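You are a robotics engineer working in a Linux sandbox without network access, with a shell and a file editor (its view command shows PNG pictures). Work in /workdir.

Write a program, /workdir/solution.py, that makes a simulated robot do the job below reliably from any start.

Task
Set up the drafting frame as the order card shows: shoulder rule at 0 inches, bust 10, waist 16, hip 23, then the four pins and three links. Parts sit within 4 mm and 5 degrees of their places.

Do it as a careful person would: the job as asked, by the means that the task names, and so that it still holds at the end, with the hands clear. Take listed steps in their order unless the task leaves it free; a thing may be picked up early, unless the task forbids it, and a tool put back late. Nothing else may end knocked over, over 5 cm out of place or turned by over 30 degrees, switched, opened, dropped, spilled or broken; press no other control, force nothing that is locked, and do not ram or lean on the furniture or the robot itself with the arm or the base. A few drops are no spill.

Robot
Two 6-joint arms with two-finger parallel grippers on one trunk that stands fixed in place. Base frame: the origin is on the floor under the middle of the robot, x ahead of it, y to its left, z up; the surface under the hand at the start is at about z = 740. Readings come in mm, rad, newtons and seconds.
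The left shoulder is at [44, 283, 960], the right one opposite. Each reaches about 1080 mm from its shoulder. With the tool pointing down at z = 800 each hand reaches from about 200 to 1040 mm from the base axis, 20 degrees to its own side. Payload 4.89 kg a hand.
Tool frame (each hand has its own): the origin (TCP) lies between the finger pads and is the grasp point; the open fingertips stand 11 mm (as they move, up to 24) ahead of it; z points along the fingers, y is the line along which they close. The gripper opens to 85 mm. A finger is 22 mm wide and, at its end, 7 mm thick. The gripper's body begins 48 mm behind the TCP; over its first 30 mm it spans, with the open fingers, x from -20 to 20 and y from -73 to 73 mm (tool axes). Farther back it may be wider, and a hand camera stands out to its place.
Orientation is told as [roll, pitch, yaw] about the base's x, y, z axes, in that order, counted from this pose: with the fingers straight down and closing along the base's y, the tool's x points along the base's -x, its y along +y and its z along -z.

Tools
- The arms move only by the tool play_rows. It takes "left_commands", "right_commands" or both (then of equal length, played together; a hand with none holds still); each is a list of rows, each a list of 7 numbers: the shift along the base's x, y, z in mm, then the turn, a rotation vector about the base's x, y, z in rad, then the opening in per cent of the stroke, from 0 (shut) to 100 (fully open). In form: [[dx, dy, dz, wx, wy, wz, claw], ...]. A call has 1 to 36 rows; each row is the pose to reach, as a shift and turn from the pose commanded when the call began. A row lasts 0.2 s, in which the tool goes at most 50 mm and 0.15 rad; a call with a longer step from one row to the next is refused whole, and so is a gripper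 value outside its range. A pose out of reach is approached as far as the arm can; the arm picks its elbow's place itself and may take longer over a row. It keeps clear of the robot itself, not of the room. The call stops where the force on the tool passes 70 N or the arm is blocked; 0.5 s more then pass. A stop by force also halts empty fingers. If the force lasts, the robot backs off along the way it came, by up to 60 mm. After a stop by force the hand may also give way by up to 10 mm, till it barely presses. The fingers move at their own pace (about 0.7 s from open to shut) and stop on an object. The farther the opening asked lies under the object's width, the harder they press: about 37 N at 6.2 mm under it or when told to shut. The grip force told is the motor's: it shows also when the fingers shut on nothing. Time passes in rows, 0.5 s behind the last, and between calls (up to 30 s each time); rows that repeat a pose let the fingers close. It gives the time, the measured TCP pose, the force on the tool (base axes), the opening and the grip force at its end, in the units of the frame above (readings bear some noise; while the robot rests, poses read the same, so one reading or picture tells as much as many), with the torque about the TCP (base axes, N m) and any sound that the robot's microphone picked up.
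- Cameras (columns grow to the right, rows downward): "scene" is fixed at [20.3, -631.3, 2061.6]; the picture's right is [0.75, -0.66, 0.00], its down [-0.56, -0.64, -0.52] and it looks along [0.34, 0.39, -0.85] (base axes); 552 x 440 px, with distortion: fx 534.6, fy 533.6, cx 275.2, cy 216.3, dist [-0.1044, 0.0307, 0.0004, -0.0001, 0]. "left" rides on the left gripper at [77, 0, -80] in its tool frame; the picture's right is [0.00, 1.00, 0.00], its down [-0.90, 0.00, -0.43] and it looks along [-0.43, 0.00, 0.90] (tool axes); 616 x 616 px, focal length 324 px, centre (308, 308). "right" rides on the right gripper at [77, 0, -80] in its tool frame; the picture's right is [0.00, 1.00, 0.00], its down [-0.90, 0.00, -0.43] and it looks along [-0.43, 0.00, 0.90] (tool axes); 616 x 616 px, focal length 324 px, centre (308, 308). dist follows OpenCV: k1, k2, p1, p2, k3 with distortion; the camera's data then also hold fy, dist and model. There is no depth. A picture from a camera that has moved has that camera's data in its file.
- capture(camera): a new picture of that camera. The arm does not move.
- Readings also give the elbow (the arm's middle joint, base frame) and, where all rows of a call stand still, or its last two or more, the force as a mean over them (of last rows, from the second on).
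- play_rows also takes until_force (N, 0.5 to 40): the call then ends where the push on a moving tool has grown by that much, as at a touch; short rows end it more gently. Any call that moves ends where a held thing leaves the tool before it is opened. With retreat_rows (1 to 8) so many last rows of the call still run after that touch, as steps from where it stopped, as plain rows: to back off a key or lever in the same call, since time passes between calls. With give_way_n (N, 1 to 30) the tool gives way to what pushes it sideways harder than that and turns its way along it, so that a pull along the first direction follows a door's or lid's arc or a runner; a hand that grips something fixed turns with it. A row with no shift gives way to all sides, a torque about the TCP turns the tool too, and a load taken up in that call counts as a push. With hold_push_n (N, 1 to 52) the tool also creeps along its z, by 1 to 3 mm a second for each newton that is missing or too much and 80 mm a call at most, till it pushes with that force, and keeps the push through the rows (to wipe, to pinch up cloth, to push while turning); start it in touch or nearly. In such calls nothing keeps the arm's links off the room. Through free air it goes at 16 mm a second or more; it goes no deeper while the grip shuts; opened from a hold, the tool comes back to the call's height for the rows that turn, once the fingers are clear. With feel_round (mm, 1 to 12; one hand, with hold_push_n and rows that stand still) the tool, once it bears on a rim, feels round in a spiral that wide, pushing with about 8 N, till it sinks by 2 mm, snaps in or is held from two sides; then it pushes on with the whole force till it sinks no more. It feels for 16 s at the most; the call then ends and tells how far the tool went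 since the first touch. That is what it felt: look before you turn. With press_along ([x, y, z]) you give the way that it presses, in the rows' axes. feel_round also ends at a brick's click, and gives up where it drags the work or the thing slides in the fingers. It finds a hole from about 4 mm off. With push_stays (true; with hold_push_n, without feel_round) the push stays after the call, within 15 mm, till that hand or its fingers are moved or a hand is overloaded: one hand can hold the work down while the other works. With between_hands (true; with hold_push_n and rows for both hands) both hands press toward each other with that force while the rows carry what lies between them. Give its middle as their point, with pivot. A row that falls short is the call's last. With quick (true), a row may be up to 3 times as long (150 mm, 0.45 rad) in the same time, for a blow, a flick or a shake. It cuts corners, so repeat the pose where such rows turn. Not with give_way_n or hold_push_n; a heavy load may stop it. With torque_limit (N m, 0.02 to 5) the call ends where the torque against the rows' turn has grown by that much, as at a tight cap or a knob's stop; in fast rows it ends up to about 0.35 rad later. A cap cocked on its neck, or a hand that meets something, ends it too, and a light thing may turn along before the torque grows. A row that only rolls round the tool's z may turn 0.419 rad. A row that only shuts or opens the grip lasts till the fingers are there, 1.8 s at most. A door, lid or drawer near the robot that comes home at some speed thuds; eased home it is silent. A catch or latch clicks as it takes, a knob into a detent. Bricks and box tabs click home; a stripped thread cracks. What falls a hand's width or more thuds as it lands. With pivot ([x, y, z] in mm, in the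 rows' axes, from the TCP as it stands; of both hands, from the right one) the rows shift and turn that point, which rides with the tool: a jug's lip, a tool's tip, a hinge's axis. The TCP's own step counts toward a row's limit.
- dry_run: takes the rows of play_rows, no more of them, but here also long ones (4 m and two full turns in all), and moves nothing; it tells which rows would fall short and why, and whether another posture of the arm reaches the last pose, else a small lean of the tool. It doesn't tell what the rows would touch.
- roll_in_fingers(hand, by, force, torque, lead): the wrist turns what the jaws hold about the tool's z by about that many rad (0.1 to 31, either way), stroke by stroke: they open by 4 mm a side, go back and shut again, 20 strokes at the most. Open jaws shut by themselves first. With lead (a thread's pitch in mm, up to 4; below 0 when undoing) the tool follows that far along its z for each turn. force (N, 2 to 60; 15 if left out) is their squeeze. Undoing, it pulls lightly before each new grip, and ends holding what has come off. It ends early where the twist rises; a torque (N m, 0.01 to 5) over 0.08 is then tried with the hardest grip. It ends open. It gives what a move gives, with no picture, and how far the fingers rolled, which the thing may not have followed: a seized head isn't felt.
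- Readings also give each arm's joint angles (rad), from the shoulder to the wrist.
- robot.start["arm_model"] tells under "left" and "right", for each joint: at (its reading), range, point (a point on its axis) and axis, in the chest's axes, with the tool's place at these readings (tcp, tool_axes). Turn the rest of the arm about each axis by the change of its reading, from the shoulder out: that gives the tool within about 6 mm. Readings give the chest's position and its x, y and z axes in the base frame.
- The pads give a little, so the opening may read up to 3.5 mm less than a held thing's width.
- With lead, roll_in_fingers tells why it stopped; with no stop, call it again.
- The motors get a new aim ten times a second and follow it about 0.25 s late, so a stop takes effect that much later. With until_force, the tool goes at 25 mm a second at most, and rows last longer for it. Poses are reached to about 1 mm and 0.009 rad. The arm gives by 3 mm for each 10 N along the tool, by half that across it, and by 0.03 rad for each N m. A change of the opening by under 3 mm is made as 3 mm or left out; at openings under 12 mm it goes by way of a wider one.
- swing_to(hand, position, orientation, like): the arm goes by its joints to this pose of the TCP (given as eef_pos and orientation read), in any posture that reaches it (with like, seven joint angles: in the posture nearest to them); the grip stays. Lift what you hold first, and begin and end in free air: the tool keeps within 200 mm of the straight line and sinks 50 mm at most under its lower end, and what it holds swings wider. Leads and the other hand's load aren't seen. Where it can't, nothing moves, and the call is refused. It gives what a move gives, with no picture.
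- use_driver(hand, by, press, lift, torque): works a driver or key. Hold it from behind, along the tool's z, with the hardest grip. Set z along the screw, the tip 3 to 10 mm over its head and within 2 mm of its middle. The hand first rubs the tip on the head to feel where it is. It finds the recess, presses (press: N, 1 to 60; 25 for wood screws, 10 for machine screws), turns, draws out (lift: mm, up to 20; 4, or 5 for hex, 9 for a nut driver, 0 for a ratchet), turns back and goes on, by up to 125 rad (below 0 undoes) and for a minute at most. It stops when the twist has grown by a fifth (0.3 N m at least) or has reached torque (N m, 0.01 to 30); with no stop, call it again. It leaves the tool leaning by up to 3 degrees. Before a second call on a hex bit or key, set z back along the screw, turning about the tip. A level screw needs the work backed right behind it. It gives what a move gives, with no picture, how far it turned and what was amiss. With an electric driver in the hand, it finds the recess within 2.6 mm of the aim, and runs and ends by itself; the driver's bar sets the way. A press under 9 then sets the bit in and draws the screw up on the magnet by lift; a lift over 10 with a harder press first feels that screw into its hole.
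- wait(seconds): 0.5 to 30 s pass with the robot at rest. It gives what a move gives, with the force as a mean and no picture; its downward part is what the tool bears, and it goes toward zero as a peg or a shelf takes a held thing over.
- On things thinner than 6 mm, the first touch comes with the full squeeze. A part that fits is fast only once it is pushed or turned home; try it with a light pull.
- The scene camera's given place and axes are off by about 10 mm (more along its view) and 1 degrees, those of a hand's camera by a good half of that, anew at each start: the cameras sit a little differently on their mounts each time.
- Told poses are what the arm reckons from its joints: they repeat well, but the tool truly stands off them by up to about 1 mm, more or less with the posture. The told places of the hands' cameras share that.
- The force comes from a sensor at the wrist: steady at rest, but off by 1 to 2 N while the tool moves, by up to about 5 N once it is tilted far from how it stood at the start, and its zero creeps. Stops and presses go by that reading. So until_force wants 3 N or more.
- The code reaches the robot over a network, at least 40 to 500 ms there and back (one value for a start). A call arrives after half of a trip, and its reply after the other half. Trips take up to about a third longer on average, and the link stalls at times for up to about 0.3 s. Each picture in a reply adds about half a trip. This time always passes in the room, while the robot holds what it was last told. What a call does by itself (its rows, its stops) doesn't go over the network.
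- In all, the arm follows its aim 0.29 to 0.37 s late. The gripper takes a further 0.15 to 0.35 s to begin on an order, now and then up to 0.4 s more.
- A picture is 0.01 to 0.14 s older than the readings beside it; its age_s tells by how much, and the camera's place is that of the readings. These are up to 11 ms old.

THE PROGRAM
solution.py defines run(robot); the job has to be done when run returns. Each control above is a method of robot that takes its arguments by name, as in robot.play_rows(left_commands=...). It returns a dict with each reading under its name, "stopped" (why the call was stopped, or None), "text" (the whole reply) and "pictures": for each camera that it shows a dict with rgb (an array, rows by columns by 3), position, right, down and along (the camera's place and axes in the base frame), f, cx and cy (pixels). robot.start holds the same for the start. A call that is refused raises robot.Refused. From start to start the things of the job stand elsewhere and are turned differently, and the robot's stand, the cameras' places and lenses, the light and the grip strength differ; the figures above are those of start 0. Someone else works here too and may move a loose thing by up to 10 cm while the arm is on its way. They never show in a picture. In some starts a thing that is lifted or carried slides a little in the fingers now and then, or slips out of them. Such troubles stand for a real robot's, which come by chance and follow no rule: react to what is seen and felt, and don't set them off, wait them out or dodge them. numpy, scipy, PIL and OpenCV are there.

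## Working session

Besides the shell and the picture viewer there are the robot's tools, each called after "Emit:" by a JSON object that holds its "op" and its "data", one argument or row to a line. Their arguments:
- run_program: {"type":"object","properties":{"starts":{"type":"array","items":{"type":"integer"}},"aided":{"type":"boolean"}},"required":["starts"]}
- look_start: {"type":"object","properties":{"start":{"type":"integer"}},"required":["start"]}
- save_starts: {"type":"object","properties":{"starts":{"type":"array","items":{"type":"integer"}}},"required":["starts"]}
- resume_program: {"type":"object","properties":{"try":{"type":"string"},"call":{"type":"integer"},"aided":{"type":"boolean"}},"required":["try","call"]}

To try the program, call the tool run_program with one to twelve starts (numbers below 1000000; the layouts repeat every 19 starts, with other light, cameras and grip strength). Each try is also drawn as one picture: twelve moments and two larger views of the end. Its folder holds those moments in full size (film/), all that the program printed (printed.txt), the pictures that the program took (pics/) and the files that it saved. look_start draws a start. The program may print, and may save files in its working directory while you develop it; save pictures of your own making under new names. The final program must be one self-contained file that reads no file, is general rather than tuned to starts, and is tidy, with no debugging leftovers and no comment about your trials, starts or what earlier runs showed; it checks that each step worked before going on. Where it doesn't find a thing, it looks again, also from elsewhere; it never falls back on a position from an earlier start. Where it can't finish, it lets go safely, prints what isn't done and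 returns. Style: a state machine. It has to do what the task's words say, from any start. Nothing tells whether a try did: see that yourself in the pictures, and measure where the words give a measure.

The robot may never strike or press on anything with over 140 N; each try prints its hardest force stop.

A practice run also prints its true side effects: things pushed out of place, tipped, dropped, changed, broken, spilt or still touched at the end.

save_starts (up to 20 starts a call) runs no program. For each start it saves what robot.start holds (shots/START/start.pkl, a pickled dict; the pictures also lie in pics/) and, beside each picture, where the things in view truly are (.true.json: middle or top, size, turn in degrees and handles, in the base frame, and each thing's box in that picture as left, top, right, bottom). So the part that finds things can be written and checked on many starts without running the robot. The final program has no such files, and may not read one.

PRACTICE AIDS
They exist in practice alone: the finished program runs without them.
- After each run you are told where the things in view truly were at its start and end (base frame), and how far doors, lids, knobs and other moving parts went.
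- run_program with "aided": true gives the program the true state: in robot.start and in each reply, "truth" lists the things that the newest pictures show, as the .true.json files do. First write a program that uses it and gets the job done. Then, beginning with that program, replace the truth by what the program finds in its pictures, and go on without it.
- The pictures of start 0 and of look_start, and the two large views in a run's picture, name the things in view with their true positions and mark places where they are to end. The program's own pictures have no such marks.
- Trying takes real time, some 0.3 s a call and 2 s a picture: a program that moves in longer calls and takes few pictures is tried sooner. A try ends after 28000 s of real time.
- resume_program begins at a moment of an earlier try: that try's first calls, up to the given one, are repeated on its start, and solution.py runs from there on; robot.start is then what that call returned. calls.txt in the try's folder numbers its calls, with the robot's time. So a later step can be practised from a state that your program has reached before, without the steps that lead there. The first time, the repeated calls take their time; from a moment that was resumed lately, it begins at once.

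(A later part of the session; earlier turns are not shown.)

```bash
cd /workdir && sed -n 1,330p src/f_job.py
```

```text
# ------------------------------------------------------------------ the job

class State(Enum):
    SURVEY = auto()
    CALIBRATE = auto()
    CHOOSE = auto()
    FIND = auto()
    PLAN = auto()
    NUDGE = auto()
    APPROACH = auto()
    GRASP = auto()
    CARRY = auto()
    ALIGN = auto()
    LOWER = auto()
    RELEASE = auto()
    VERIFY = auto()
    STRAIGHTEN = auto()
    INSPECT = auto()
    RECOVER = auto()
    FINISH = auto()


class Mishap(Exception):
    """A step did not go as it should."""


class Step:
    """One line of the order card.  A pin's step takes whichever pin is best to get."""

    def __init__(self, name, kind, rules, part, site):
        self.name, self.kind, self.rules, self.part, self.site = f"{name} {kind}", kind, rules, part, site
        self.done = False
        self.mishaps = 0


# The views from which a camera is calibrated: range, yaw, lean and roll.
CALIBRATION_VIEWS = ((190, -1.3, 0.3, 0.0), (190, -0.5, 0.2, -0.3), (230, 0.0, 0.45, 0.0), (140, 0.0, 0.0, 0.0),
                     (190, 0.0, 0.1, 0.0), (260, 0.6, 0.3, 0.3), (190, 1.3, 0.3, 0.0))
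# How far to one side a part is aimed in each try to put it in.
SIDESTEPS = (0.0, 0.0, 1.6, -1.6, 3.0, -3.0)
MOST_MISHAPS = 18
MOST_FUMBLES = 3
MOST_PINCHES = 4
MOST_SKEW = 2.2
HOVER = 6.0


class Job:
    def __init__(self, robot):
        self.robot = robot
        self.troubles = (Mishap, robot.Refused, np.linalg.LinAlgError, cv2.error)
        self.bench = Bench()
        self.arms = {side: Arm(robot, side) for side in ("right", "left")}
        self.planner = Planner(self.bench, self.arms)
        self.arm = self.arms["left"]
        self.steps = [Step(name, "rule", {name}, rule, functools.partial(self.rule_site, name))
                      for name, rule in self.bench.rules.items()]
        self.steps += [Step(name, "pin", {name}, None, functools.partial(self.pin_site, name))
                       for name in self.bench.rules]
        self.steps += [Step(name, "link", set(ends[:2]), self.bench.links[name],
                            functools.partial(self.link_site, *ends)) for name, *ends in LINK_ORDER]
        self.step = self.part = self.move = self.held = self.target = self.last_seen = None
        self.final = self.inspected = False
        self.shunned, self.nudged, self.doubts = [], [], []
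        self.pinches = dict.fromkeys(self.bench.rules, 0)
        self.tries = self.fumbles = self.other_mishaps = 0

    def run(self):
        state = State.SURVEY
        while state:
            try:
                state = getattr(self, state.name.lower())()
            except self.troubles as trouble:
                print(f"{self.step.name if self.step else state.name.lower()}: {trouble}")
                state = State.RECOVER

    # Where the parts belong

    def rule_site(self, name):
        within = shift(STUD_X[0] - RULE_STUD_HOLES[0], station_y(RULE_INCHES[name]), RULE_SIZE[2] / 2)
        return Site(self.bench.board.pose @ within, self.bench.board, STUD_HEIGHT)

    def pin_site(self, name):
        rule = self.bench.rules[name]
        return Site(rule.pose @ shift(PIN_PLACES[name], 0, RULE_SIZE[2] / 2 + PIN_COLLAR),
                    rule, PIN_SHORT - PIN_COLLAR)

    def link_site(self, first, second, layer):
        start, end = (place_of(self.pin_site(name).pose) for name in (first, second))
        pose = shift(*(start + end) / 2) @ spin("z", np.arctan2(*(end - start)[1::-1]))
        return Site(raised(pose, PIN_COLLAR + (layer + 0.5) * LINK_HEIGHT), None,
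                    PIN_LONG - PIN_COLLAR - layer * LINK_HEIGHT)

    def skew(self, name):
        """How far the play on the studs has let a rule's pin hole swing aside."""
        rule = self.bench.rules[name]
        if not rule.placed:
            return 0.0
        return abs(moved(inverse(self.rule_site(name).pose) @ rule.pose, (PIN_PLACES[name], 0, 0))[1])

    def rule_to_straighten(self):
        return next((name for name, count in self.pinches.items()
                     if count < MOST_PINCHES and self.skew(name) > MOST_SKEW), None)

    # Moving and looking

    def check(self, stopped):
        if stopped:
            raise Mishap(stopped)

    def travel(self, goal):
        carried = (self.part, self.held) if self.held is not None else ()
        way = self.planner.route(self.arm, goal, *carried)
        if way is None:
            raise Mishap("no free way")
        self.check(self.arm.follow(way, *((28.0, 0.1) if carried else ())))

    def descend(self, tool):
        """Feel the way in with open fingers, from a pose behind that of the grip."""
        arm = self.arm
        self.check(arm.go(tool @ shift(z=-38)))
        if arm.feel(tool, 6):
            if distance(arm.pose(), tool) > 3:
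                raise Mishap("the fingers met something on the way down")
            arm.go(placed_at(tool, place_of(arm.pose())) @ shift(z=-1))

    def park(self):
        self.travel(placed_at(DOWN, self.arm.base + (300, 220 * self.arm.sign, 20)))

    def use(self, arm):
        """Change arms.  They measure a little differently, so all poses go along with the board's."""
        change = np.eye(4)
        if arm is not self.arm:
            self.park()
            self.arm = arm
            if arm.board is not None:
                change = arm.board @ inverse(self.bench.board.pose)
                for thing in self.bench.things():
                    thing.pose = None if thing.pose is None else change @ thing.pose
        return change

    def look_at(self, target, range_, *angles):
        """A list with the view of a target, or an empty one where the arm cannot get there."""
        pose = self.arm.view_pose(np.asarray(target), range_, *angles)
        if pose is None or self.planner.route(self.arm, pose) is None:
            return []
        self.arm.opening = FULL_GAP
        self.travel(pose)
        return [self.arm.look()]

    def look_across(self, target):
        """A slanting view of a target, at right angles to the hand's present one."""
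        yaw = self.arm.yaw_and_tilt(self.arm.pose())[0]
        outward = np.arctan2(*(target - self.arm.base)[1::-1])
        return self.look_at(target, 190, yaw + np.pi / 2 * (1 if yaw < outward else -1), 12 * DEGREE)

    def views_of(self, spot):
        """Views of a place from two sides, taken by the nearer arm."""
        self.use(max(self.arms.values(), key=lambda arm: 150 * (arm is self.arm)
                     - np.linalg.norm(arm.base[:2] - spot[:2])))
        spot = np.array([*spot[:2], self.bench.table() + 15])
        return [view for way in (1, -1) for view in self.look_at(spot + way * np.array([-65, 55, 0]), 270)]

    # Measuring

    def measure_held(self, view, needed):
        """Find how the part sits between the fingers; it may have slid or turned on the pads.

        One picture tells little of depth.  So a rule or link is taken to keep its depth, and a pin
        that is carried upright to slide mostly downward, unless the part has clearly turned.
        """
        if not -4.5 < self.arm.gap() - self.move.grip.width < 2:
            raise Mishap("the part is not between the fingers")
        tool, part = self.arm.pose(), self.part
        guess = tool @ self.held
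        if part.kind == "pin":
            aside = np.cross(tool[:3, 1], place_of(guess) - view.eye)
            x, _, z = (aside * (1, 1, 8 if self.move.grip.for_fitting else 1)) @ tool[:3, :3]
            pivot = placed_at(tool @ spin("y", np.arctan2(-z, x)), place_of(guess))
            kept, loose = (2, 0.5, 0.03, 0.005, 0.004, 0.005), (4, 0.5, 0.4, 0.005, 0.15, 0.005)
            slides, turns, margin = (0, -4, 4), (0, -0.3, 0.3, -0.6, 0.6), 0.15
        else:
            pivot = tool @ shift(z=fingertip(self.move.grip.width) - 4)
            kept, loose = (3, 0.5, 0.3, 0.01, 0.02, 0.01), (5, 0.5, 2, 0.02, 0.05, 0.01)
            slides, turns, margin = range(-18, 19, 6), (0, -0.1, 0.1, -0.2, 0.2), 0.18
        blockers, evidence = self.bench.blockers([part]), part.shape.evidence
        best = fit(part.shape, [view], guess, kept, 3, blockers, pivot)
        for doubtful, spread, angles, gain in ((0.8, kept, [0], 0.08), (0.62, loose, turns, margin)):
            if evidence(best) < doubtful:
                other = max((fit(part.shape, [view], pivot @ shift(x) @ spin("y", turn) @ inverse(pivot) @ guess,
                                 spread, 4, blockers, pivot) for x in slides for turn in angles), key=evidence)
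                if evidence(other) > evidence(best) + gain and distance(other.pose, guess) < 24:
                    best = other
        if evidence(best) > 0.8 * part.shape.enough:
            self.held = inverse(tool) @ best.pose
        elif needed and self.move.site.entry:
            raise Mishap("the part cannot be made out in the hand")

    def site_in(self, views, pose):
        """A site's pose put right by where the views show the thing that it lies on."""
        site, part = self.move.site, self.part
        if not site.entry:
            return pose
        points = moved(pose, key_points(part))
        point = points[np.argmin(np.linalg.norm(points - views[0].eye, axis=1))]
        anchor = site.anchor or min(self.bench.rules.values(),
                                    key=lambda rule: abs(moved(inverse(rule.pose), point)[1]))
        blockers = self.bench.part_boxes([anchor, part])
        blockers += part.shape.boxes(pose if self.held is None else self.arm.pose() @ self.held)
        found = fit(anchor.shape, views, anchor.pose, (2, 2, 0.7, 0.003, 0.003, 0.006), 6, blockers,
                    pivot=placed_at(anchor.pose, point))
        if found.seen() < 25 or found.support() < 0.4:
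            raise Mishap(f"the {anchor.name} is not where it was")
        change = found.pose @ inverse(anchor.pose)
        if part.kind == "rule":
            return levelled(change @ pose)
        return shift(*(moved(change, point) - point)) @ pose

    def note_skew(self, name, views):
        """Take note of how a rule is turned on its studs, if the views show that."""
        rule, middle = self.bench.rules[name], shift(np.mean(RULE_STUD_HOLES))
        studs = self.rule_site(name).pose @ middle
        found = self.bench.refit(rule, views, rule.pose, (1, 1, 0.7, 0.003, 0.003, 0.02), 7, pivot=studs)
        if found.seen() > 60 and found.support() > 0.5:
            x, y, _ = moved(inverse(studs) @ found.pose, (PIN_PLACES[name], 0, 0))
            rule.pose = studs @ spin("z", np.arctan2(y, x)) @ inverse(middle)
            for step in self.steps:
                if step.done and step.kind != "rule" and name in step.rules:
                    step.part.pose = step.site().pose

    def is_seated(self, part, views, goal):
        """Whether a part fits the views on its seat, and no better above it."""
        evidence, aside = part.shape.evidence, 0.5 if part.kind == "pin" else 2.0
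        down, *others = (self.bench.refit(part, views, raised(goal, height),
                                          (aside, aside, rise, rise / 150, rise / 100, 0.01), 4)
                         for height, rise in ((0, 0.1), (0, 3.0), (9, 3.0)))
        other = max(others, key=evidence)
        found = other if evidence(other) > evidence(down) + 0.06 else down
        beside, above = misfit(part, found.pose, goal)
        needed, allowed = (0.55, 2.5) if part.kind == "pin" else (0.45, 4.0)
        return evidence(found) > needed and beside < allowed and abs(above) < 4.5

    def tool_at_target(self):
        """The tool's pose that puts the part on its target, as it now sits in the fingers."""
        tool, grip = self.target @ inverse(self.held), self.move.grip
        if not self.planner.can_put(self.arm, self.part, raised(tool, grip.short), grip.width):
            raise Mishap("it sits too much askew in the fingers")
        return tool

    def sidestep(self, pose):
        """The aim of the present try: aside from a pose in the way that the pictures tell least about."""
        side, tool = SIDESTEPS[self.tries], self.arm.pose()
        if self.part.kind == "link":
            near, far = key_points(self.part)
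            return pose @ shift(near[0]) @ spin("z", side / (far[0] - near[0])) @ shift(-near[0])
        return shift(*(0.8 * side * unit(tool[:3, 0] * (1, 1, 0)))) @ pose

    # The states

    def survey(self):
        """Find the board roughly, by its cloth."""
        views = [View(self.robot.start["pictures"][side], FULL_GAP) for side in self.arms]
        self.use(self.arms["right"])
        for x, y in ((700, 0), (620, -250), (620, 200), (800, -100)):
            views += self.look_at((x, y, NOMINAL_TABLE), 430, 0.0, 0.0)
            self.bench.board.pose = self.bench.spot_cloth(views)
            if self.bench.board.pose is not None:
                return State.CALIBRATE
        raise Mishap("the board was not found")

    def calibrate(self):
        """Find how each hand's camera sits, and where that arm sees the board."""
        waiting = [arm for arm in self.arms.values() if arm.board is None]
        if not waiting:
            return State.CHOOSE
        self.use(waiting[0])
        arm, board = self.arm, self.bench.board.pose
        spot = moved(board, (10 + 15 * self.other_mishaps, 140 * arm.sign, 0))
        views = [view for angles in CALIBRATION_VIEWS for view in self.look_at(spot, *angles)]
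        arm.correction, spot[2], error = calibrate(views, spot)
        if error > 0.8:
            raise Mishap("the camera could not be calibrated")
        views += self.look_at(moved(board, (-110, 240 * arm.sign, 0)), 200)
        arm.board = self.bench.find_board(views, placed_at(board, (*place_of(board)[:2], spot[2])))
        if arm.board is None:
            raise Mishap("the board's scale was not found")
        self.bench.board.pose = arm.board
        return State.CALIBRATE

    def choose(self):
        """Take up the next line of the order card; the frame is inspected before and after the links."""
        self.step = self.part = self.move = self.last_seen = None
        self.shunned, self.nudged, self.fumbles = [], [], 0
        waiting = [step for step in self.steps if not step.done]
        if self.rule_to_straighten():
            return State.STRAIGHTEN
        if not self.inspected and len(waiting) in (0, len(LINK_ORDER)):
            return State.INSPECT
        if not waiting:
            return State.FINISH
        self.step, self.inspected = waiting[0], False
        return State.PLAN if self.candidates() else State.FIND

    def candidates(self):
        parts = self.bench.pins if self.step.kind == "pin" else [self.step.part]
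        return [part for part in parts if part.pose is not None and not part.placed]

    def find(self):
        """Look where the part was last seen, then where such parts lie, then all over the table."""
        board = self.bench.board.pose
        home = moved(board, (0, 480, 0) if self.step.kind == "rule" else (-20, -490, 0))
        first = home if self.last_seen is None else self.last_seen
        others = [moved(board, (x, y, 0)) for x in (-140, 90) for y in range(-750, 751, 250)]
        others.sort(key=lambda spot: np.linalg.norm(spot - first))
        for spot in [first] + [home] * (first is not home) + others:
            views = self.views_of(spot)
            if views:
                self.bench.update_slabs(views, spot)
                if self.step.kind == "pin":
                    self.bench.update_pins(views, spot)
            if self.candidates():
                return State.PLAN
        self.step.mishaps += MOST_MISHAPS // 3
        self.bench.empty_places = []
        raise Mishap("it was not found")

    def plan(self):
        """Choose the part, the arm, the grip, and the place to bring it to; or else nudge the part."""
        goal = self.step.site()
```

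```bash
cd /workdir && sed -n 330,600p src/f_job.py; cat dev.py stress.py build.py
```

```text
        goal = self.step.site()
        parts = sorted(self.candidates(), key=lambda part: -abs(part.pose[2, 2]))
        plans = []
        for part in parts:
            if not plans or abs(part.pose[2, 2]) > 0.7:
                plans += [(move, part) for move in [self.planner.plan(part, goal, self.shunned)] if move]
        self.move, self.part = min(plans, key=lambda plan: plan[0].cost + 0.5 * (plan[0].arm is not self.arm),
                                   default=(None, parts[-1 - self.step.mishaps % len(parts)]))
        self.last_seen = place_of(self.part.pose)
        if (self.move is None or self.fumbles >= MOST_FUMBLES) and self.bench.lies_free(self.part):
            return State.NUDGE
        if self.move is None:
            raise Mishap("there is no way to take it to its place")
        self.final = self.move.site is goal
        change = self.use(self.move.arm)
        self.move = self.move._replace(pick=change @ self.move.pick, place=change @ self.move.place)
        return State.APPROACH

    def nudge(self):
        """Push or drag a part into the open with shut fingers, then look for it anew."""
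        self.move, self.fumbles = None, 0
        nudge = self.planner.nudge(self.part, self.nudged)
        if nudge is None:
            raise Mishap("the fingers cannot get at it")
        arm, way, self.last_seen = nudge
        self.nudged.append(self.last_seen)
        change = self.use(arm)
        way = [change @ tool for tool in way]
        arm.opening = 0.0
        self.travel(raised(way[0], 45))
        self.check(arm.go(raised(way[0], 16)))
        dragged = self.part.kind != "pin"
        touched = arm.feel(raised(way[0], -6 * dragged), 4)
        way = [raised(tool, arm.commanded()[2, 3] - way[0][2, 3] + (touched and not dragged)) for tool in way]
        if not dragged:
            arm.follow(way, 5.0, 0.03, until_force=15)
        elif touched:
            arm.follow(way, 5.0, 0.03, hold_push_n=6)
        arm.go(raised(arm.commanded(), 45), speed=15)
        self.part.pose = self.part = None
        self.step.mishaps += 1
        return State.FIND

    def approach(self):
        """Come close, and see whether the part is still there."""
        arm, part, grip = self.arm, self.part, self.move.grip
        arm.opening = grip.gap
        self.travel(self.move.pick @ grip.pose @ shift(z=-48))
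        found = self.bench.refit_at_rest(part, [arm.look()], part.pose, 5)
        if part.shape.evidence(found) < part.shape.enough:
            self.bench.empty_places.append(place_of(part.pose))
            raise Mishap("it is no longer where it was")
        change = found.pose @ inverse(part.pose)
        far = distance(found.pose, part.pose) > 3
        part.pose = found.pose
        if far:
            return State.PLAN
        self.move = self.move._replace(pick=change @ self.move.pick)
        return State.GRASP

    def grasp(self):
        arm, part, grip = self.arm, self.part, self.move.grip
        self.fumbles += 1
        self.descend(self.move.pick @ grip.pose)
        arm.set_gap(0)
        if arm.gap() < 1.5:
            self.bench.empty_places.append(place_of(part.pose))
        if not -4.5 < arm.gap() - grip.width < 2:
            raise Mishap("the fingers did not close on it")
        self.held, part.pose = inverse(arm.pose()) @ self.move.pick, None
        self.held[1, 3] = inverse(grip.pose)[1, 3]
        self.check(arm.go(raised(arm.commanded(), 26), speed=8))
        self.measure_held(arm.look(), needed=part.kind != "pin")
        self.tries = self.fumbles = 0
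        return State.CARRY

    def carry(self):
        self.target = self.move.place
        self.travel(raised(self.tool_at_target(), self.move.site.entry + HOVER + 4))
        return State.ALIGN

    def align(self):
        """Bring the part over its site, going by pictures that show both."""
        arm, site = self.arm, self.move.site
        for look in range(5):
            view = arm.look()
            self.measure_held(view, needed=True)
            self.target = self.sidestep(self.site_in([view], self.move.place))
            hover = raised(self.target, site.entry + HOVER)
            beside, above = misfit(self.part, arm.pose() @ self.held, hover)
            tilt = np.linalg.norm(turn_between(arm.pose() @ self.held, hover))
            if not site.entry or (beside < 0.6 + 0.15 * look and abs(above) < 5 and tilt < 0.03):
                return State.LOWER
            self.check(arm.settle(raised(self.tool_at_target(), site.entry + HOVER),
                                  moved(self.held, key_points(self.part)), 0.5))
        raise Mishap("it could not be brought over its place")

    def lower(self):
        """Lower the part until it bears, and see how deep it has gone.

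        A pin that has missed stands on the rim of its hole, which tells how far it is from the camera.
        """
        arm, site = self.arm, self.move.site
        height = (arm.pose() @ self.held)[2, 3] - self.target[2, 3]
        start = arm.commanded()
        arm.go(raised(start, -height - 2), speed=2.5, until_force=6)
        view = arm.look()
        self.measure_held(view, needed=False)
        beside, above = misfit(self.part, arm.pose() @ self.held, self.target)
        allowed = (0.3 + 0.05 * self.tries) * site.entry + 0.5 * self.move.grip.short
        if not site.entry or (above < allowed and beside < 3.5):
            return State.RELEASE
        if self.part.kind == "pin" and abs(above - site.entry) < 4:
            self.held = inverse(arm.pose()) @ along_sight(view, arm.pose() @ self.held, site.entry - above)
        self.tries += 1
        arm.go(start, speed=8)
        if self.tries == len(SIDESTEPS):
            raise Mishap("it does not go in")
        return State.ALIGN

    def release(self):
        """Stop pressing, so that the fingers drag nothing along, then open and draw back."""
        arm = self.arm
        self.part.pose, self.held = arm.pose() @ self.held, None
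        self.last_seen = place_of(self.part.pose)
        arm.go(raised(arm.commanded(), max(arm.pose()[2, 3] - arm.commanded()[2, 3], 0) + 1.2))
        arm.set_gap(self.move.grip.gap)
        arm.go(raised(arm.commanded(), 50), speed=15)
        return State.VERIFY

    def verify(self):
        """See that the part lies on its site; in doubt, look from a second side."""
        part, views = self.part, [self.arm.look()]
        if not self.move.site.entry:
            found = self.bench.refit_at_rest(part, views, part.pose, 5)
            if part.shape.evidence(found) < part.shape.enough:
                raise Mishap("it does not lie where it was put")
            part.pose = found.pose
            return State.PLAN
        seat = self.move.place
        if not self.is_seated(part, views, self.site_in(views, seat)):
            views += self.look_across(place_of(seat))
            if not self.is_seated(part, views, self.site_in(views, seat)):
                raise Mishap("it is not seated")
        part.pose = seat
        if not self.final:
            return State.PLAN
        self.step.part, self.step.done, part.placed = part, True, True
        for name in self.step.rules:
            self.note_skew(name, views)
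        return State.CHOOSE

    def straighten(self):
        """Close the fingers round a rule that has swung on its studs, which pushes it back into line."""
        name = self.rule_to_straighten()
        self.pinches[name] += 1
        pinch = self.planner.pinch(self.bench.rules[name], self.rule_site(name).pose, name)
        if pinch is None:
            raise Mishap(f"the {name} rule cannot be reached")
        arm, grip = pinch
        self.use(arm)
        tool = self.rule_site(name).pose @ grip.pose
        arm.opening = grip.gap
        self.travel(tool @ shift(z=-48))
        self.descend(tool)
        arm.set_gap(grip.width - 3)
        arm.set_gap(grip.gap)
        arm.go(raised(arm.commanded(), 50), speed=15)
        self.note_skew(name, [arm.look()])
        return State.CHOOSE

    def inspect(self):
        """Look over the frame.  A part that is amiss is put in anew, unless another one lies on it."""
        self.inspected, self.doubts = True, []
        amiss = []
        for side in (self.arm.sign, -self.arm.sign):
            views = self.views_of(moved(self.bench.board.pose, (70, 165 * side, 0)))
            for step in self.steps:
                if not (views and step.done and side * moved(inverse(self.bench.board.pose),
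                                                             place_of(step.part.pose))[1] > 0):
                    continue
                if step.kind == "rule":
                    self.note_skew(*step.rules, views)
                if not (step.kind == "pin" and self.bears_others(step)
                        or self.is_seated(step.part, views, step.part.pose)
                        or self.is_seated(step.part, self.look_across(place_of(step.part.pose))
                                          + views, step.part.pose)):
                    amiss.append(step)
        for step in sorted(amiss, key=self.steps.index, reverse=True):
            step.mishaps += 1
            if self.bears_others(step) or step.mishaps > MOST_MISHAPS:
                self.doubts.append(f"the {step.name} may not be seated")
            else:
                step.done, step.part.placed, step.part.pose = False, False, None
        return State.CHOOSE

    def bears_others(self, step):
        return any(other.done and other.rules & step.rules for other in self.steps[self.steps.index(step) + 1:])

    def recover(self):
        """After a mishap: get the hand free and empty, and look for the part anew."""
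        try:
            self.free_hand()
        except self.troubles as trouble:
            print(f"recover: {trouble}")
        self.held = None
        if self.step is None:
            self.other_mishaps += 1
            if self.other_mishaps > MOST_MISHAPS // 2:
                return State.FINISH
            return State.SURVEY if self.bench.board.pose is None else State.CALIBRATE
        if self.move is not None:
            self.shunned.append((self.move.arm.side, self.move.grip.pose))
        if self.part is not None:
            self.part.pose = None
        self.part = self.move = None
        self.step.mishaps += 1
        return State.FINISH if self.step.mishaps > MOST_MISHAPS else State.FIND

    def free_hand(self):
        """Put a held part back where it was taken, or else down where it is; then open and rise."""
        arm = self.arm
        if self.held is not None and arm.gap() > 1.5:
            tool = self.move.pick @ self.move.grip.pose
            sunk = (moved(self.move.pick, outline_points(self.part))[:, 2].min()
                    - moved(tool @ self.held, outline_points(self.part))[:, 2].min())
            way = self.planner.route(arm, raised(tool, 24 + max(sunk, 0)), self.part, self.held)
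            if way:
                arm.follow(way, 28.0, 0.1)
            if arm.gap() > 1.5:
                arm.go(raised(arm.commanded(), -100), speed=4, until_force=5)
                arm.go(raised(arm.commanded(), 1.2))
        if self.held is not None:
            self.last_seen = place_of(arm.pose() @ self.held)
        if arm.opening < arm.gap() + 2:
            arm.set_gap(min(max(arm.gap(), LINK_WIDTH) + 10, FULL_GAP))
        arm.go(raised(arm.commanded(), max(self.bench.table() + 110 - arm.commanded()[2, 3], 1)), speed=15)

    def finish(self):
        """Take the hand away and tell what is left undone."""
        try:
            self.park()
        except self.troubles as trouble:
            print(f"The arm stays where it is: {trouble}")
        left = [step.name for step in self.steps if not step.done] + self.doubts
        left += [f"the {name} rule lies askew" for name in self.bench.rules if self.skew(name) > 4]
        print("Not done: " + ", ".join(left) if left else "The drafting frame is set up.")


def run(robot):
    Job(robot).run()


# ======================= DEV HOOKS
import pickle, time, os, traceback
np.set_printoptions(suppress=True, linewidth=220, precision=2)
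def pp(p): return 'None' if p is None else '%s r%s' % (np.round(p[:3,3],1), np.round(Rotation.from_matrix(p[:3,:3]).as_euler('xyz',degrees=True),1))
DEV = dict(n=0, truth=None, fits=[], job=None, stop=None)
_look = Arm.look
def look(self):
    robot = self.robot
    class R:
        def capture(s, camera):
            r = robot.capture(camera=camera); DEV['truth'] = r.get('truth'); DEV['pic'] = r['pictures'][camera]; return r
    self.robot = R()
    try: v = _look(self)
    finally: self.robot = robot
    DEV['n'] += 1; v.n = DEV['n']; job = DEV['job']
    pic = {k: x for k, x in DEV['pic'].items() if k != 'rgb'}
    pic['jpg'] = cv2.imencode('.png', DEV['pic']['rgb'])[1]
    pickle.dump(dict(pic=pic, told=v.told, corr=self.correction, gap=v.gap, tool=self.pose(), truth=DEV['truth'], side=self.side, state=DEV.get('state'),
                     step=job.step and job.step.name, held=job.held, part=job.part and job.part.name, target=job.target,
                     things=[(t.name, t.pose, t.placed) for t in job.bench.things()]), open('v%03d.pkl' % v.n, 'wb'))
    print('   [view %d %s]' % (v.n, self.side))
    return v
Arm.look = look
_play = Arm.play
def play(self, poses, **o):
    r = _play(self, poses, **o)
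    e = inverse(self.commanded()) @ self.pose()
    if r or o or DEV.get('state') in ('ALIGN', 'LOWER', 'GRASP', 'PRESS', 'NUDGE'):
        print('    play n=%d %s -> %s t=%.0f tcp %s err %s %s F %s gap %.1f' % (len(poses), o or '', r, self.reading['t'], np.round(place_of(self.pose()), 1), np.round(place_of(self.pose()) - place_of(poses[-1]), 1),
              np.round(1000 * turn_between(poses[-1], self.pose())), np.array(self.reading[self.side + '_contact_force']), self.gap()))
    return r
Arm.play = play
def fs(F): return ' '.join('%s:%d/%.2f' % (n, F.seen(n), F.support(n)) for n in np.unique(F.names))
_fit = fit
def fit(shape, views, *a, **k):
    F = _fit(shape, views, *a, **k); DEV['fits'].append((shape, views, F)); return F
def truth_of(name, near):
    key = {'pin': 'width pin', 'board': 'drafting board', 'rule tray': 'rule board', 'link tray': 'link board'}.get(name, name)
    c = [t for t in DEV['truth'] or [] if key in t['name']]
    if not c or near is None: return ''
    t = min(c, key=lambda t: np.linalg.norm(np.array(t['centre']) - near[:3, 3]))
    return 'TRUE %s turn %s tilt %s' % (t['centre'], t.get('yaw'), t.get('tilt'))
def wrap(cls, name, after):
    f = getattr(cls, name)
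    def g(self, *a, **k):
        DEV['fits'] = []; t = time.process_time(); r = 'EXC'
        try:
            r = f(self, *a, **k); return r
        finally:
            try: after(self, r, time.process_time() - t, *a)
            except Exception: traceback.print_exc()
    setattr(cls, name, g)
def best(): return DEV['fits'][0][2]
wrap(Job, 'measure_held', lambda s, r, t, v, *a: print('    held', r or '', pp(inverse(s.move.grip.pose) @ inverse(s.held) if 0 else s.move.grip.pose @ s.held), '| world', pp(s.arm.pose() @ s.held), '|', DEV['fits'] and fs(best()), DEV['fits'] and '%d/%.2f' % (len(DEV['fits']), max(s.part.shape.evidence(x[2]) for x in DEV['fits'])), truth_of(s.part.name, s.arm.pose() @ s.held)))
wrap(Job, 'site_in', lambda s, r, t, v, p: DEV['fits'] and print('    site', 'EXC' if isinstance(r, str) else pp(inverse(p) @ r), fs(best())))
_misfit = misfit
def misfit(part, a, b):
    r = _misfit(part, a, b); print('    misfit', np.round(r, 2), pp(inverse(b) @ a)); return r
wrap(Job, 'note_skew', lambda s, r, t, n, v: print('    skew', n, '%.1f' % s.skew(n)))
def upd(s, r, t, *a):
    print('    update %.1fs' % t)
    for x in s.things():
        if x.pose is not None and not x.placed and x.kind != 'fixture': print('      ', x.name, pp(x.pose), x.pose[:3, 2] if x.kind == 'pin' else '', truth_of(x.name, x.pose))
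wrap(Bench, 'update_slabs', upd); wrap(Bench, 'update_pins', upd)
wrap(Planner, 'plan', lambda s, r, t, part, *a: print('    plan %.1fs' % t, part.name, r if r is None or isinstance(r, str) else 'cost %.1f %s grip %s gap %d pick %s place %s entry %s' % (r.cost, r.arm.side, pp(r.grip.pose), r.grip.gap, pp(r.pick), pp(r.place), r.site.entry)))
wrap(Planner, 'nudge', lambda s, r, t, part, *a: print('nudge: %s' % part.name, r if r is None or isinstance(r, str) else '%s tip %s by %s' % (r[0].side, np.round(place_of(r[1][0]) - place_of(part.pose) - (0, 0, 23.7)), np.round(place_of(r[1][-1]) - place_of(r[1][0]))), pp(part.pose), '%.1fs' % t))
_calibrate = calibrate
def calibrate(v, s):
    r = _calibrate(v, s); print('    calib', len(v), pp(r[0]), r[1:]); return r
wrap(Bench, 'find_board', lambda s, r, t, *a: print('    board', pp(r), truth_of('board', r)))
_refit = Bench.refit
def refit(self, part, views, *a, **k):
    F = _refit(self, part, views, *a, **k)
    if DEV.get('state') in ('APPROACH', 'VERIFY', 'INSPECT', 'STRAIGHTEN'): print('    refit', part.name, pp(F.pose), fs(F), truth_of(part.name, F.pose))
    return F
Bench.refit = refit
for st in State:
    if hasattr(Job, st.name.lower()):
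        def mk(st, f):
            def g(self):
                DEV['state'] = st.name
                print('%s %s t=%.0f' % (st.name, self.step.name if self.step and st is not State.CHOOSE else '', self.arm.reading['t']))
                return f(self)
            return g
        setattr(Job, st.name.lower(), mk(st, getattr(Job, st.name.lower())))
def run(robot):
    import contextlib, re
    t = time.time()
    with open('log.txt', 'w', buffering=1) as f, contextlib.redirect_stdout(f):
        DEV['job'] = job = Job(robot)
        try: job.run()
        except Exception: print(traceback.format_exc())
        print('real', time.time() - t, 'cpu', time.process_time())
    for line in open('log.txt'):
        if re.match(r'[a-z][a-z ]*: |Not done|The |Traceback|\w*Error', line): print(re.sub(r'stopped in row \d+ |; the commanded.*', '', line.strip())[:90])

# ======================= STRESS: drop parts on purpose to practise the recovery
SP = dict(rule=0.0, pin=0.0, link=0.0)
_carry = Job.carry
def carry(self):
    rng = DEV.setdefault('rng', np.random.default_rng(int(abs(self.bench.board.pose[0, 3]) * 1000) + SEED))
    n = DEV.setdefault('drops', {})
    if n.get(self.step.name, 0) >= MAXD or rng.random() > SP[self.part.kind] or distance(self.move.pick, self.move.place) < 60:
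        return _carry(self)
    n[self.step.name] = n.get(self.step.name, 0) + 1
    self.target = self.move.place
    goal = raised(self.tool_at_target(), self.move.site.entry + HOVER + 4)
    way = self.planner.route(self.arm, goal, self.part, self.held)
    if way is None: raise Mishap('no free way')
    ys = np.array([moved(inverse(self.bench.board.pose), place_of(t @ self.held))[1] for t in way])
    w = np.ones(len(way))
    for y in [station_y(i) for i in RULE_INCHES.values()] + [-345, 345]: w += BIAS * (np.abs(ys - y) < 28)
    w[-1] = 0
    k = rng.choice(len(way), p=w / w.sum())
    print('drop: %s at y %.0f' % (self.step.name, ys[k]))
    self.check(self.arm.follow(way[:k + 1], 28.0, 0.1))
    self.arm.opening = self.move.grip.width + 14
    self.arm.play([way[k], way[k], way[min(k + 1, len(way) - 1)], way[min(k + 1, len(way) - 1)]])
    self.last_seen, self.held, self.move = place_of(way[k] @ self.held), None, None
    self.step.mishaps -= 1
    raise Mishap('DROPPED')
Job.carry = carry
import sys,glob
src=''.join(open(f).read().rstrip('\n')+'\n\n' for f in sorted(glob.glob('/workdir/src/[a-y]_*.py'))).rstrip('\n')+'\n'
open('/workdir/core.py','w').write(src)
if len(sys.argv)>1:
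    tail=''.join(open(f).read() for f in sys.argv[1:] if f!='final')
    open('/workdir/solution.py','w').write(src+tail)
```

```bash
cd /workdir && cat t21.py t34.py t37.py t38.py show.py crop.py; cat off.py; ls runs
```

```text
# slab finding benchmark over saved FIND pairs
from off import *
import sys,re
def terr(v,part,pose):
    T=[t for t in v.d['truth'] or [] if part.name in t['name']]
    return None if not T else np.linalg.norm(place_of(pose)-T[0]['centre'])
for run in sorted(sum((glob.glob('runs/'+a+'*') for a in sys.argv[1:]),[])):
    txt=open(run+'/printed.txt').read(); out=[]; seen=set()
    for m in re.finditer(r'FIND ([a-z ]+) t=\d+\n(?:.*play.*\n)*   \[view (\d+) \w+\]\n   \[view (\d+) \w+\]\n    update',txt):
        vs=[rload(run,int(n)) for n in m.groups()[1:]]; B=vs[0].B
        if vs[0].d['truth'] is None: continue
        a,b=[v.on_level(v.centre+(0,-87),B.table()+15) for v in vs]; centre=(a+b)/2
        key=(m.group(1),tuple(np.round(centre[:2]/40)))
        if key in seen: continue
        seen.add(key)
        for p in B.slabs():
            if not p.placed: p.pose=None
        t=time.time(); B.update_slabs(vs,centre); s=''
        for p in B.slabs():
            if p.placed: continue
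            T=[t for v in vs for t in v.d['truth'] if p.name in t['name']]
            near=T and np.linalg.norm(np.array(T[0]['centre'][:2])-centre[:2])<150
            if p.pose is not None:
                e=np.linalg.norm(place_of(p.pose)-T[0]['centre']) if T else 99
                s+=p.name[:2]+('%.0f'%e if e<3.5 else '!!%.0f'%e)+','
            elif near: s+=p.name[:2]+'MISS,'
        out.append('%s[%s]'%(m.group(2),s))
    print(run[5:],' '.join(out),flush=True)
from off import *
import sys,core
def fs(F): return ' '.join('%s:%d/%.2f' % (n, F.seen(n), F.support(n)) for n in np.unique(F.names))
run,n=sys.argv[1].split(':'); n=int(n)
vs=[rload(run,k) for k in (n,n+1)]
B=vs[0].B; part=next(p for p in B.slabs() if p.name.startswith(sys.argv[2])); part.pose=None
T=[t for t in vs[1].d['truth'] if part.name in t['name']][0]; print(T)
_f=core.fit
def f(sh,v,g,*a,**k):
    F=_f(sh,v,g,*a,**k); print(pp(g),'->',pp(F.pose),fs(F),F.merit(),'%.2f'%sh.evidence(F)); return F
core.fit=f
t=time.time(); p=B.find_slab(part,vs,np.array(T['centre'])); print(None if p is None else pp(p),time.time()-t)
# link edge benchmark. "make": collect cases; else evaluate
import sys,glob,re,os
from off import *
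import core
if sys.argv[1]=='make':
    rng=np.random.default_rng(0); cases=[]
    for run in sorted(glob.glob('runs/009*')+glob.glob('runs/01[016]*')):
        mine=[]
        for f in sorted(glob.glob(run+'/v*.pkl'))[:260]:
            d=pickle.load(open(f,'rb'))
            if d['state'] not in('APPROACH','VERIFY','INSPECT','LOWER','ALIGN','FIND') or not (d['state']=='INSPECT' or 'link' in (d['step'] or '')): continue
            board=d['things'][0][1]
            for t in d['truth'] or []:
                m=re.match(r'(\w+) link$',t['name'])
                if not m or t['tilt']>0.6: continue
                if d['state']!='INSPECT' and t['name']!=d['step']: continue
                pose=shift(*t['centre'])@shift(z=.7)@spin('z',np.radians(t['yaw']))
                cam=inverse(d['told'])@pose
                if abs(cam[0,3])>cam[2,3]*.8 or abs(cam[1,3])>cam[2,3]*.8 or cam[2,3]>380: continue
                where='board' if abs(place_of(inverse(board)@pose)[1])<300 else 'tray'
                mine.append((where+' '+('hand' if d['held'] is not None else d['state']),run[5:],int(f[-7:-4]),m.group(1),pose))
        for kind in set(c[0] for c in mine):
            own=[c for c in mine if c[0]==kind]; cases+=[own[i] for i in rng.permutation(len(own))[:2 if kind.startswith('board') else 1]]
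    out=[]
    for c in cases:
        v=rload(c[1],c[2]); link=v.B.links[c[3]]; bl=v.B.blockers([link])
        out.append((c,dict(v.d['pic']),v.d['told'],v.d['corr'],v.d['gap'],[tuple(b) for b in bl]))
    pickle.dump(out,open('tmp/links.pkl','wb')); print(len(out))
else:
    B=Bench(); res={}; rng=np.random.default_rng(1); t0=time.time()
    for c,pic,told,corr,gap,bl in pickle.load(open('tmp/links.pkl','rb')):
        pic['rgb']=cv2.imdecode(pic['jpg'],1); v=View(pic,gap); v.told=told; v.remount(corr); bl=[Box(*b) for b in bl]
        s=B.links[c[3]].shape; P=c[4]
        F=fit(s,[v],P,(1.5,1.5,.5,.003,.002,.01),2.5,bl)
        G=fit(s,[v],F.pose@twist(rng.normal(0,(2.5,2.5,1,0,0,.012))),(5,5,3,.15,.03,.02),5,bl); e=inverse(F.pose)@G.pose
        H=fit(s,[v],F.pose@twist(rng.normal(0,(2.5,2.5,0,0,0,.012))),(5,5,.4,.003,.002,.02),5,bl); h=inverse(F.pose)@H.pose
        X=max((fit(s,[v],P@shift(0,y),(5,5,3,.15,.03,.02),5,bl) for y in(-32,32) ),key=s.evidence)
        T=max((fit(s,[v],F.pose@shift(w*s.half[0])@spin('y',w*9/(2*s.half[0]))@shift(-w*s.half[0]),(2,2,.1,.001,.001,.01),4,bl) for w in(-1,1)),key=s.evidence)
        r=(s.evidence(F),F.support('side'),F.support(*ENDS),s.evidence(G),abs(np.degrees(e[2,1])),np.abs(moved(h,[(-s.half[0],0,0),(s.half[0],0,0)])-[(-s.half[0],0,0),(s.half[0],0,0)])[:,:2].max(),s.evidence(X) if c[0].startswith('board') else 0,s.evidence(F)-s.evidence(T))
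        res.setdefault(c[0],[]).append(r)
        if os.environ.get('V') and r[0]<float(os.environ['V']): print(c[:4],np.round(r,2))
    print('%-15s  n   ev(p10,50)  side       ends       evfree     roll(50,90) err(50,90)  false(90,max) tiltmargin(10,50)'%'')
    for k in sorted(res):
        r=np.array(res[k]); q=lambda i,a,b:'%5.2f %4.2f'%tuple(np.percentile(r[:,i],[a,b]))
        print('%-15s %3d'%(k,len(r)),q(0,10,50),q(1,10,50),q(2,10,50),q(3,10,50),q(4,50,90),q(5,50,90),q(6,90,100),q(7,10,50))
    print(time.time()-t0)
from off import *
import sys
ims=[]
def is_link(image):
    light = np.log(image[..., 1] + 10)
    rough = np.sqrt(cv2.blur(np.square(light - cv2.blur(light, (5, 5))), (5, 5)))
    red = image[..., 0]
    return is_grey(image) * ramp(rough, 0.06, 0.03) * ramp(red / max(np.percentile(red, 90), 1.0), 0.72, 0.56)
def is_link2(image):
    red = image[..., 0]
    return ramp(np.hypot(*chroma(image)), 0.3, 0.15) * ramp(red / max(np.percentile(red, 90), 1.0), 0.72, 0.56)
for a in sys.argv[1:]:
    run,n=a.split(':'); v=rload(run,int(n))
    for im in (v.rgb[:,:,::-1],is_dark(v.image),is_link2(v.image),is_link(v.image)):
        im=im if im.ndim==3 else np.dstack([im*255]*3)
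        ims.append(cv2.resize(np.ascontiguousarray(im).astype(np.uint8),(390,390),interpolation=cv2.INTER_AREA))
mont(ims,'tmp/m.png',4)
# show.py run cols size n1 n2 ... ; env RAW=1 no overlay; CROP=x,y,w
import sys,os
from off import *
ims=[]
for n in sys.argv[4:]:
    run=sys.argv[1]
    if ':' in n: run,n=n.split(':')
    v=rload(run,int(n)); k=2
    im=cv2.resize(np.ascontiguousarray(v.rgb[:,:,::-1]),None,fx=k,fy=k,interpolation=cv2.INTER_CUBIC)
    if not os.environ.get('RAW'):
        ov=np.zeros_like(im)
        for t in v.B.things():
            if t.pose is not None: draw(v,t.shape,t.pose,ov,k=k,col=(1,255,1))
        if v.d['held'] is not None: draw(v,shape_of(v.B,v.d['part']),v.d['tool']@v.d['held'],ov,k=k,col=(255,255,1))
        if not os.environ.get('CROP'): ov=cv2.dilate(ov,np.ones((2,2),np.uint8))
        im[ov.any(-1)]=ov[ov.any(-1)]
        e=cv2.morphologyEx(cv2.resize(v.open,None,fx=k,fy=k),cv2.MORPH_GRADIENT,np.ones((2,2),np.uint8))>0
        im[e]=(0,0,200)
    if os.environ.get('CROP'):
        x,y,w=map(int,os.environ['CROP'].split(',')); im=cv2.resize(im[k*y:k*(y+w),k*x:k*(x+w)],(int(sys.argv[3]),)*2,interpolation=cv2.INTER_CUBIC)
    else: im=cv2.resize(im,(int(sys.argv[3]),)*2,interpolation=cv2.INTER_AREA)
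    cv2.putText(im,'%s %s %s %s'%(run,n,v.d['state'],v.d['step']),(3,14),0,.45,(0,255,255),1)
    ims.append(im)
mont(ims,'tmp/m.png',int(sys.argv[2]))
# crop.py run cols size half_mm x,y,z n...  : crops around a world point; env OV=1 draws known things
import sys,os
from off import *
p=np.array(list(map(float,sys.argv[5].split(',')))); ims=[]; S=int(sys.argv[3])
for n in sys.argv[6:]:
    run=sys.argv[1]
    if ':' in n: run,n=n.split(':')
    v=rload(run,int(n)); c,d=v.project(p); r=float(sys.argv[4])*v.focal/d; k=S/(2*r)
    M=np.array([[k,0,S/2-k*c[0]],[0,k,S/2-k*c[1]]]); im=cv2.warpAffine(np.ascontiguousarray(v.rgb[:,:,::-1]),M,(S,S),flags=cv2.INTER_CUBIC)
    if os.environ.get('OV'):
        L=[(t.shape,t.pose) for t in v.B.things() if t.pose is not None]
        if v.d['held'] is not None: L.append((shape_of(v.B,v.d['part']),v.d['tool']@v.d['held']))
        for s,q in L:
            for e in s.edges(v,q):
                if len(e.points):
                    for u in v.project(moved(q,e.points))[0]: cv2.circle(im,tuple(int(x) for x in np.clip(M@(*u,1),-1e4,1e4)),1,(0,255,0),-1)
    cv2.putText(im,'%s %s %s'%(run[-7:],n,v.d['state']),(3,14),0,.45,(0,255,255),1); ims.append(im)
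mont(ims,'tmp/m.png',int(sys.argv[2]))
import pickle,json,glob,cv2,numpy as np,time
import core as C
from core import *
from mont import mont
np.set_printoptions(suppress=True,linewidth=200,precision=2)
HE=pickle.load(open('tmp/he0.pkl','rb'))
def vload(f,side,corr=True):
    d=pickle.load(open(f,'rb')); v=View(d['pic'],d['r'].get(side+'_finger_gap',85.)); v.rgb=d['pic']['rgb']
    if corr: v.remount(twist(HE[side][:6]))
    return v
def draw(view,shape,pose,im=None,k=1,col=(0,255,0)):
    if im is None: im=cv2.resize(np.ascontiguousarray(view.image.astype(np.uint8)[:,:,::-1]),None,fx=k,fy=k,interpolation=cv2.INTER_CUBIC)
    for e in shape.edges(view,pose):
        if len(e.points)==0: continue
        px,d=view.project(moved(pose,e.points))
        for (u,v),dd in zip(px,d):
            if dd>10: cv2.circle(im,(int(round((u+.5)*k-.5)),int(round((v+.5)*k-.5))),0,col,-1)
    return im
def pp(p): return '%s rpy %s'%(np.round(p[:3,3],1),np.round(Rotation.from_matrix(p[:3,:3]).as_euler('xyz',degrees=True),2))
def rload(run,n):
    if not run.startswith('runs'): run=sorted(glob.glob('runs/%s*'%run))[0]
    d=pickle.load(open('%s/v%03d.pkl'%(run,n),'rb')); pic=dict(d['pic']); pic['rgb']=cv2.imdecode(pic['jpg'],1)
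    v=View(pic,d['gap']); v.told=d['told']; v.remount(d['corr']); v.d=d; v.rgb=pic['rgb']
    B=Bench(); named={t.name:t for t in B.things()}
    for name,pose,placed in d['things']:
        if name=='pin': t=Thing('pin','pin',PIN); B.pins.append(t)
        else: t=named[name]
        t.pose,t.placed=pose,placed
    v.B=B
    return v
def shape_of(B,name): return PIN if name=='pin' else next(t.shape for t in B.things() if t.name==name)
002_start0
003_start0
004_start0
005_start0
006_start0
007_start1
007_start2
007_start3
007_start9
008_start2
009_start10
009_start2
009_start3
009_start4
009_start5
009_start6
009_start7
009_start8
010_start11
010_start12
010_start13
010_start14
010_start15
010_start16
010_start17
010_start18
011_start20
011_start21
011_start22
011_start28
011_start30
011_start31
011_start32
011_start35
011_start36
011_start41
011_start48
011_start50
013_start20
014_start20
015_start20
016_start100
016_start101
016_start102
016_start103
016_start104
016_start105
016_start106
016_start107
```

```bash
cd /workdir && python3 build.py && time python3 t21.py 016 2>&1 | cut -c1-900
```

```text
016_start100 18[sh1,bu0,wa1,hi1,sh!!892,] 21[sh1,bu1,wa1,hi1,lo!!864,me!!819,] 25[sh1,bu1,wa0,hi0,] 29[sh1,bu1,wa1,hi1,sh!!871,] 59[lo1,me1,sh1,] 80[loMISS,meMISS,sh1,] 93[] 99[lo1,me1,sh1,]
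016_start101 18[sh1,bu1,wa1,hi1,] 22[sh1,bu0,waMISS,hi1,] 36[wa0,hi1,] 46[hi1,] 58[lo2,me2,sh2,] 68[lo2,me2,sh2,] 72[] 81[lo2,me2,sh2,] 84[lo2,me2,sh2,] 118[lo2,me2,sh2,] 122[lo2,me2,sh2,]
016_start102 18[sh1,bu0,wa1,hi1,] 22[sh0,wa1,hi1,lo!!732,] 36[wa0,hi1,sh!!691,] 40[wa1,me!!683,sh!!633,] 49[hi1,] 56[hi1,lo1,sh1,] 374[hi1,] 568[hi1,]
016_start103 18[sh2,bu1,wa1,hi2,] 44[hi1,lo2,sh1,] 52[lo2,me2,sh2,] 77[lo3,me1,sh1,] 100[]
016_start104 18[sh1,bu1,wa1,hi1,] 27[bu1,wa1,hi1,] 36[wa2,] 45[hi1,lo!!915,] 58[lo3,me3,sh3,] 68[] 72[] 80[lo!!5,me3,sh3,] 90[lo3,me2,sh2,] 99[lo3,me3,sh3,] 101[] 128[] 139[loMISS,] 198[lo1,] 208[lo!!5,] 226[me!!6,sh2,] 230[meMISS,] 247[shMISS,] 279[shMISS,] 308[] 317[]
016_start105 18[sh0,bu0,wa1,hi0,me!!831,] 22[sh0,bu0,wa0,hi0,] 43[hi0,] 50[lo2,me1,sh1,] 67[lo1,me1,sh1,] 103[lo1,me2,sh2,] 105[lo1,me1,sh1,]
016_start106 18[sh2,bu1,wa1,hi2,] 22[sh2,bu1,wa1,hi1,] 25[sh2,bu1,wa1,hi1,] 42[wa1,hi1,] 65[lo1,me1,sh1,] 74[] 84[] 107[] 140[lo0,me!!705,] 149[] 155[me1,sh1,] 159[me0,sh1,] 169[sh0,] 173[sh1,]
016_start107 18[sh0,bu1,wa1,hi0,] 22[sh1,bu1,wa0,hi0,] 31[sh0,bu1,wa1,hi0,] 51[wa0,lo!!574,] 61[hi1,lo!!572,] 69[lo1,me1,sh1,] 90[lo1,me1,sh1,] 96[meMISS,sh1,] 105[lo1,me1,sh1,] 107[] 130[lo1,] 134[lo2,] 150[] 156[shMISS,] 218[] 275[] 277[]
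real	8m45.582s
user	9m8.629s
sys	0m17.264s
```

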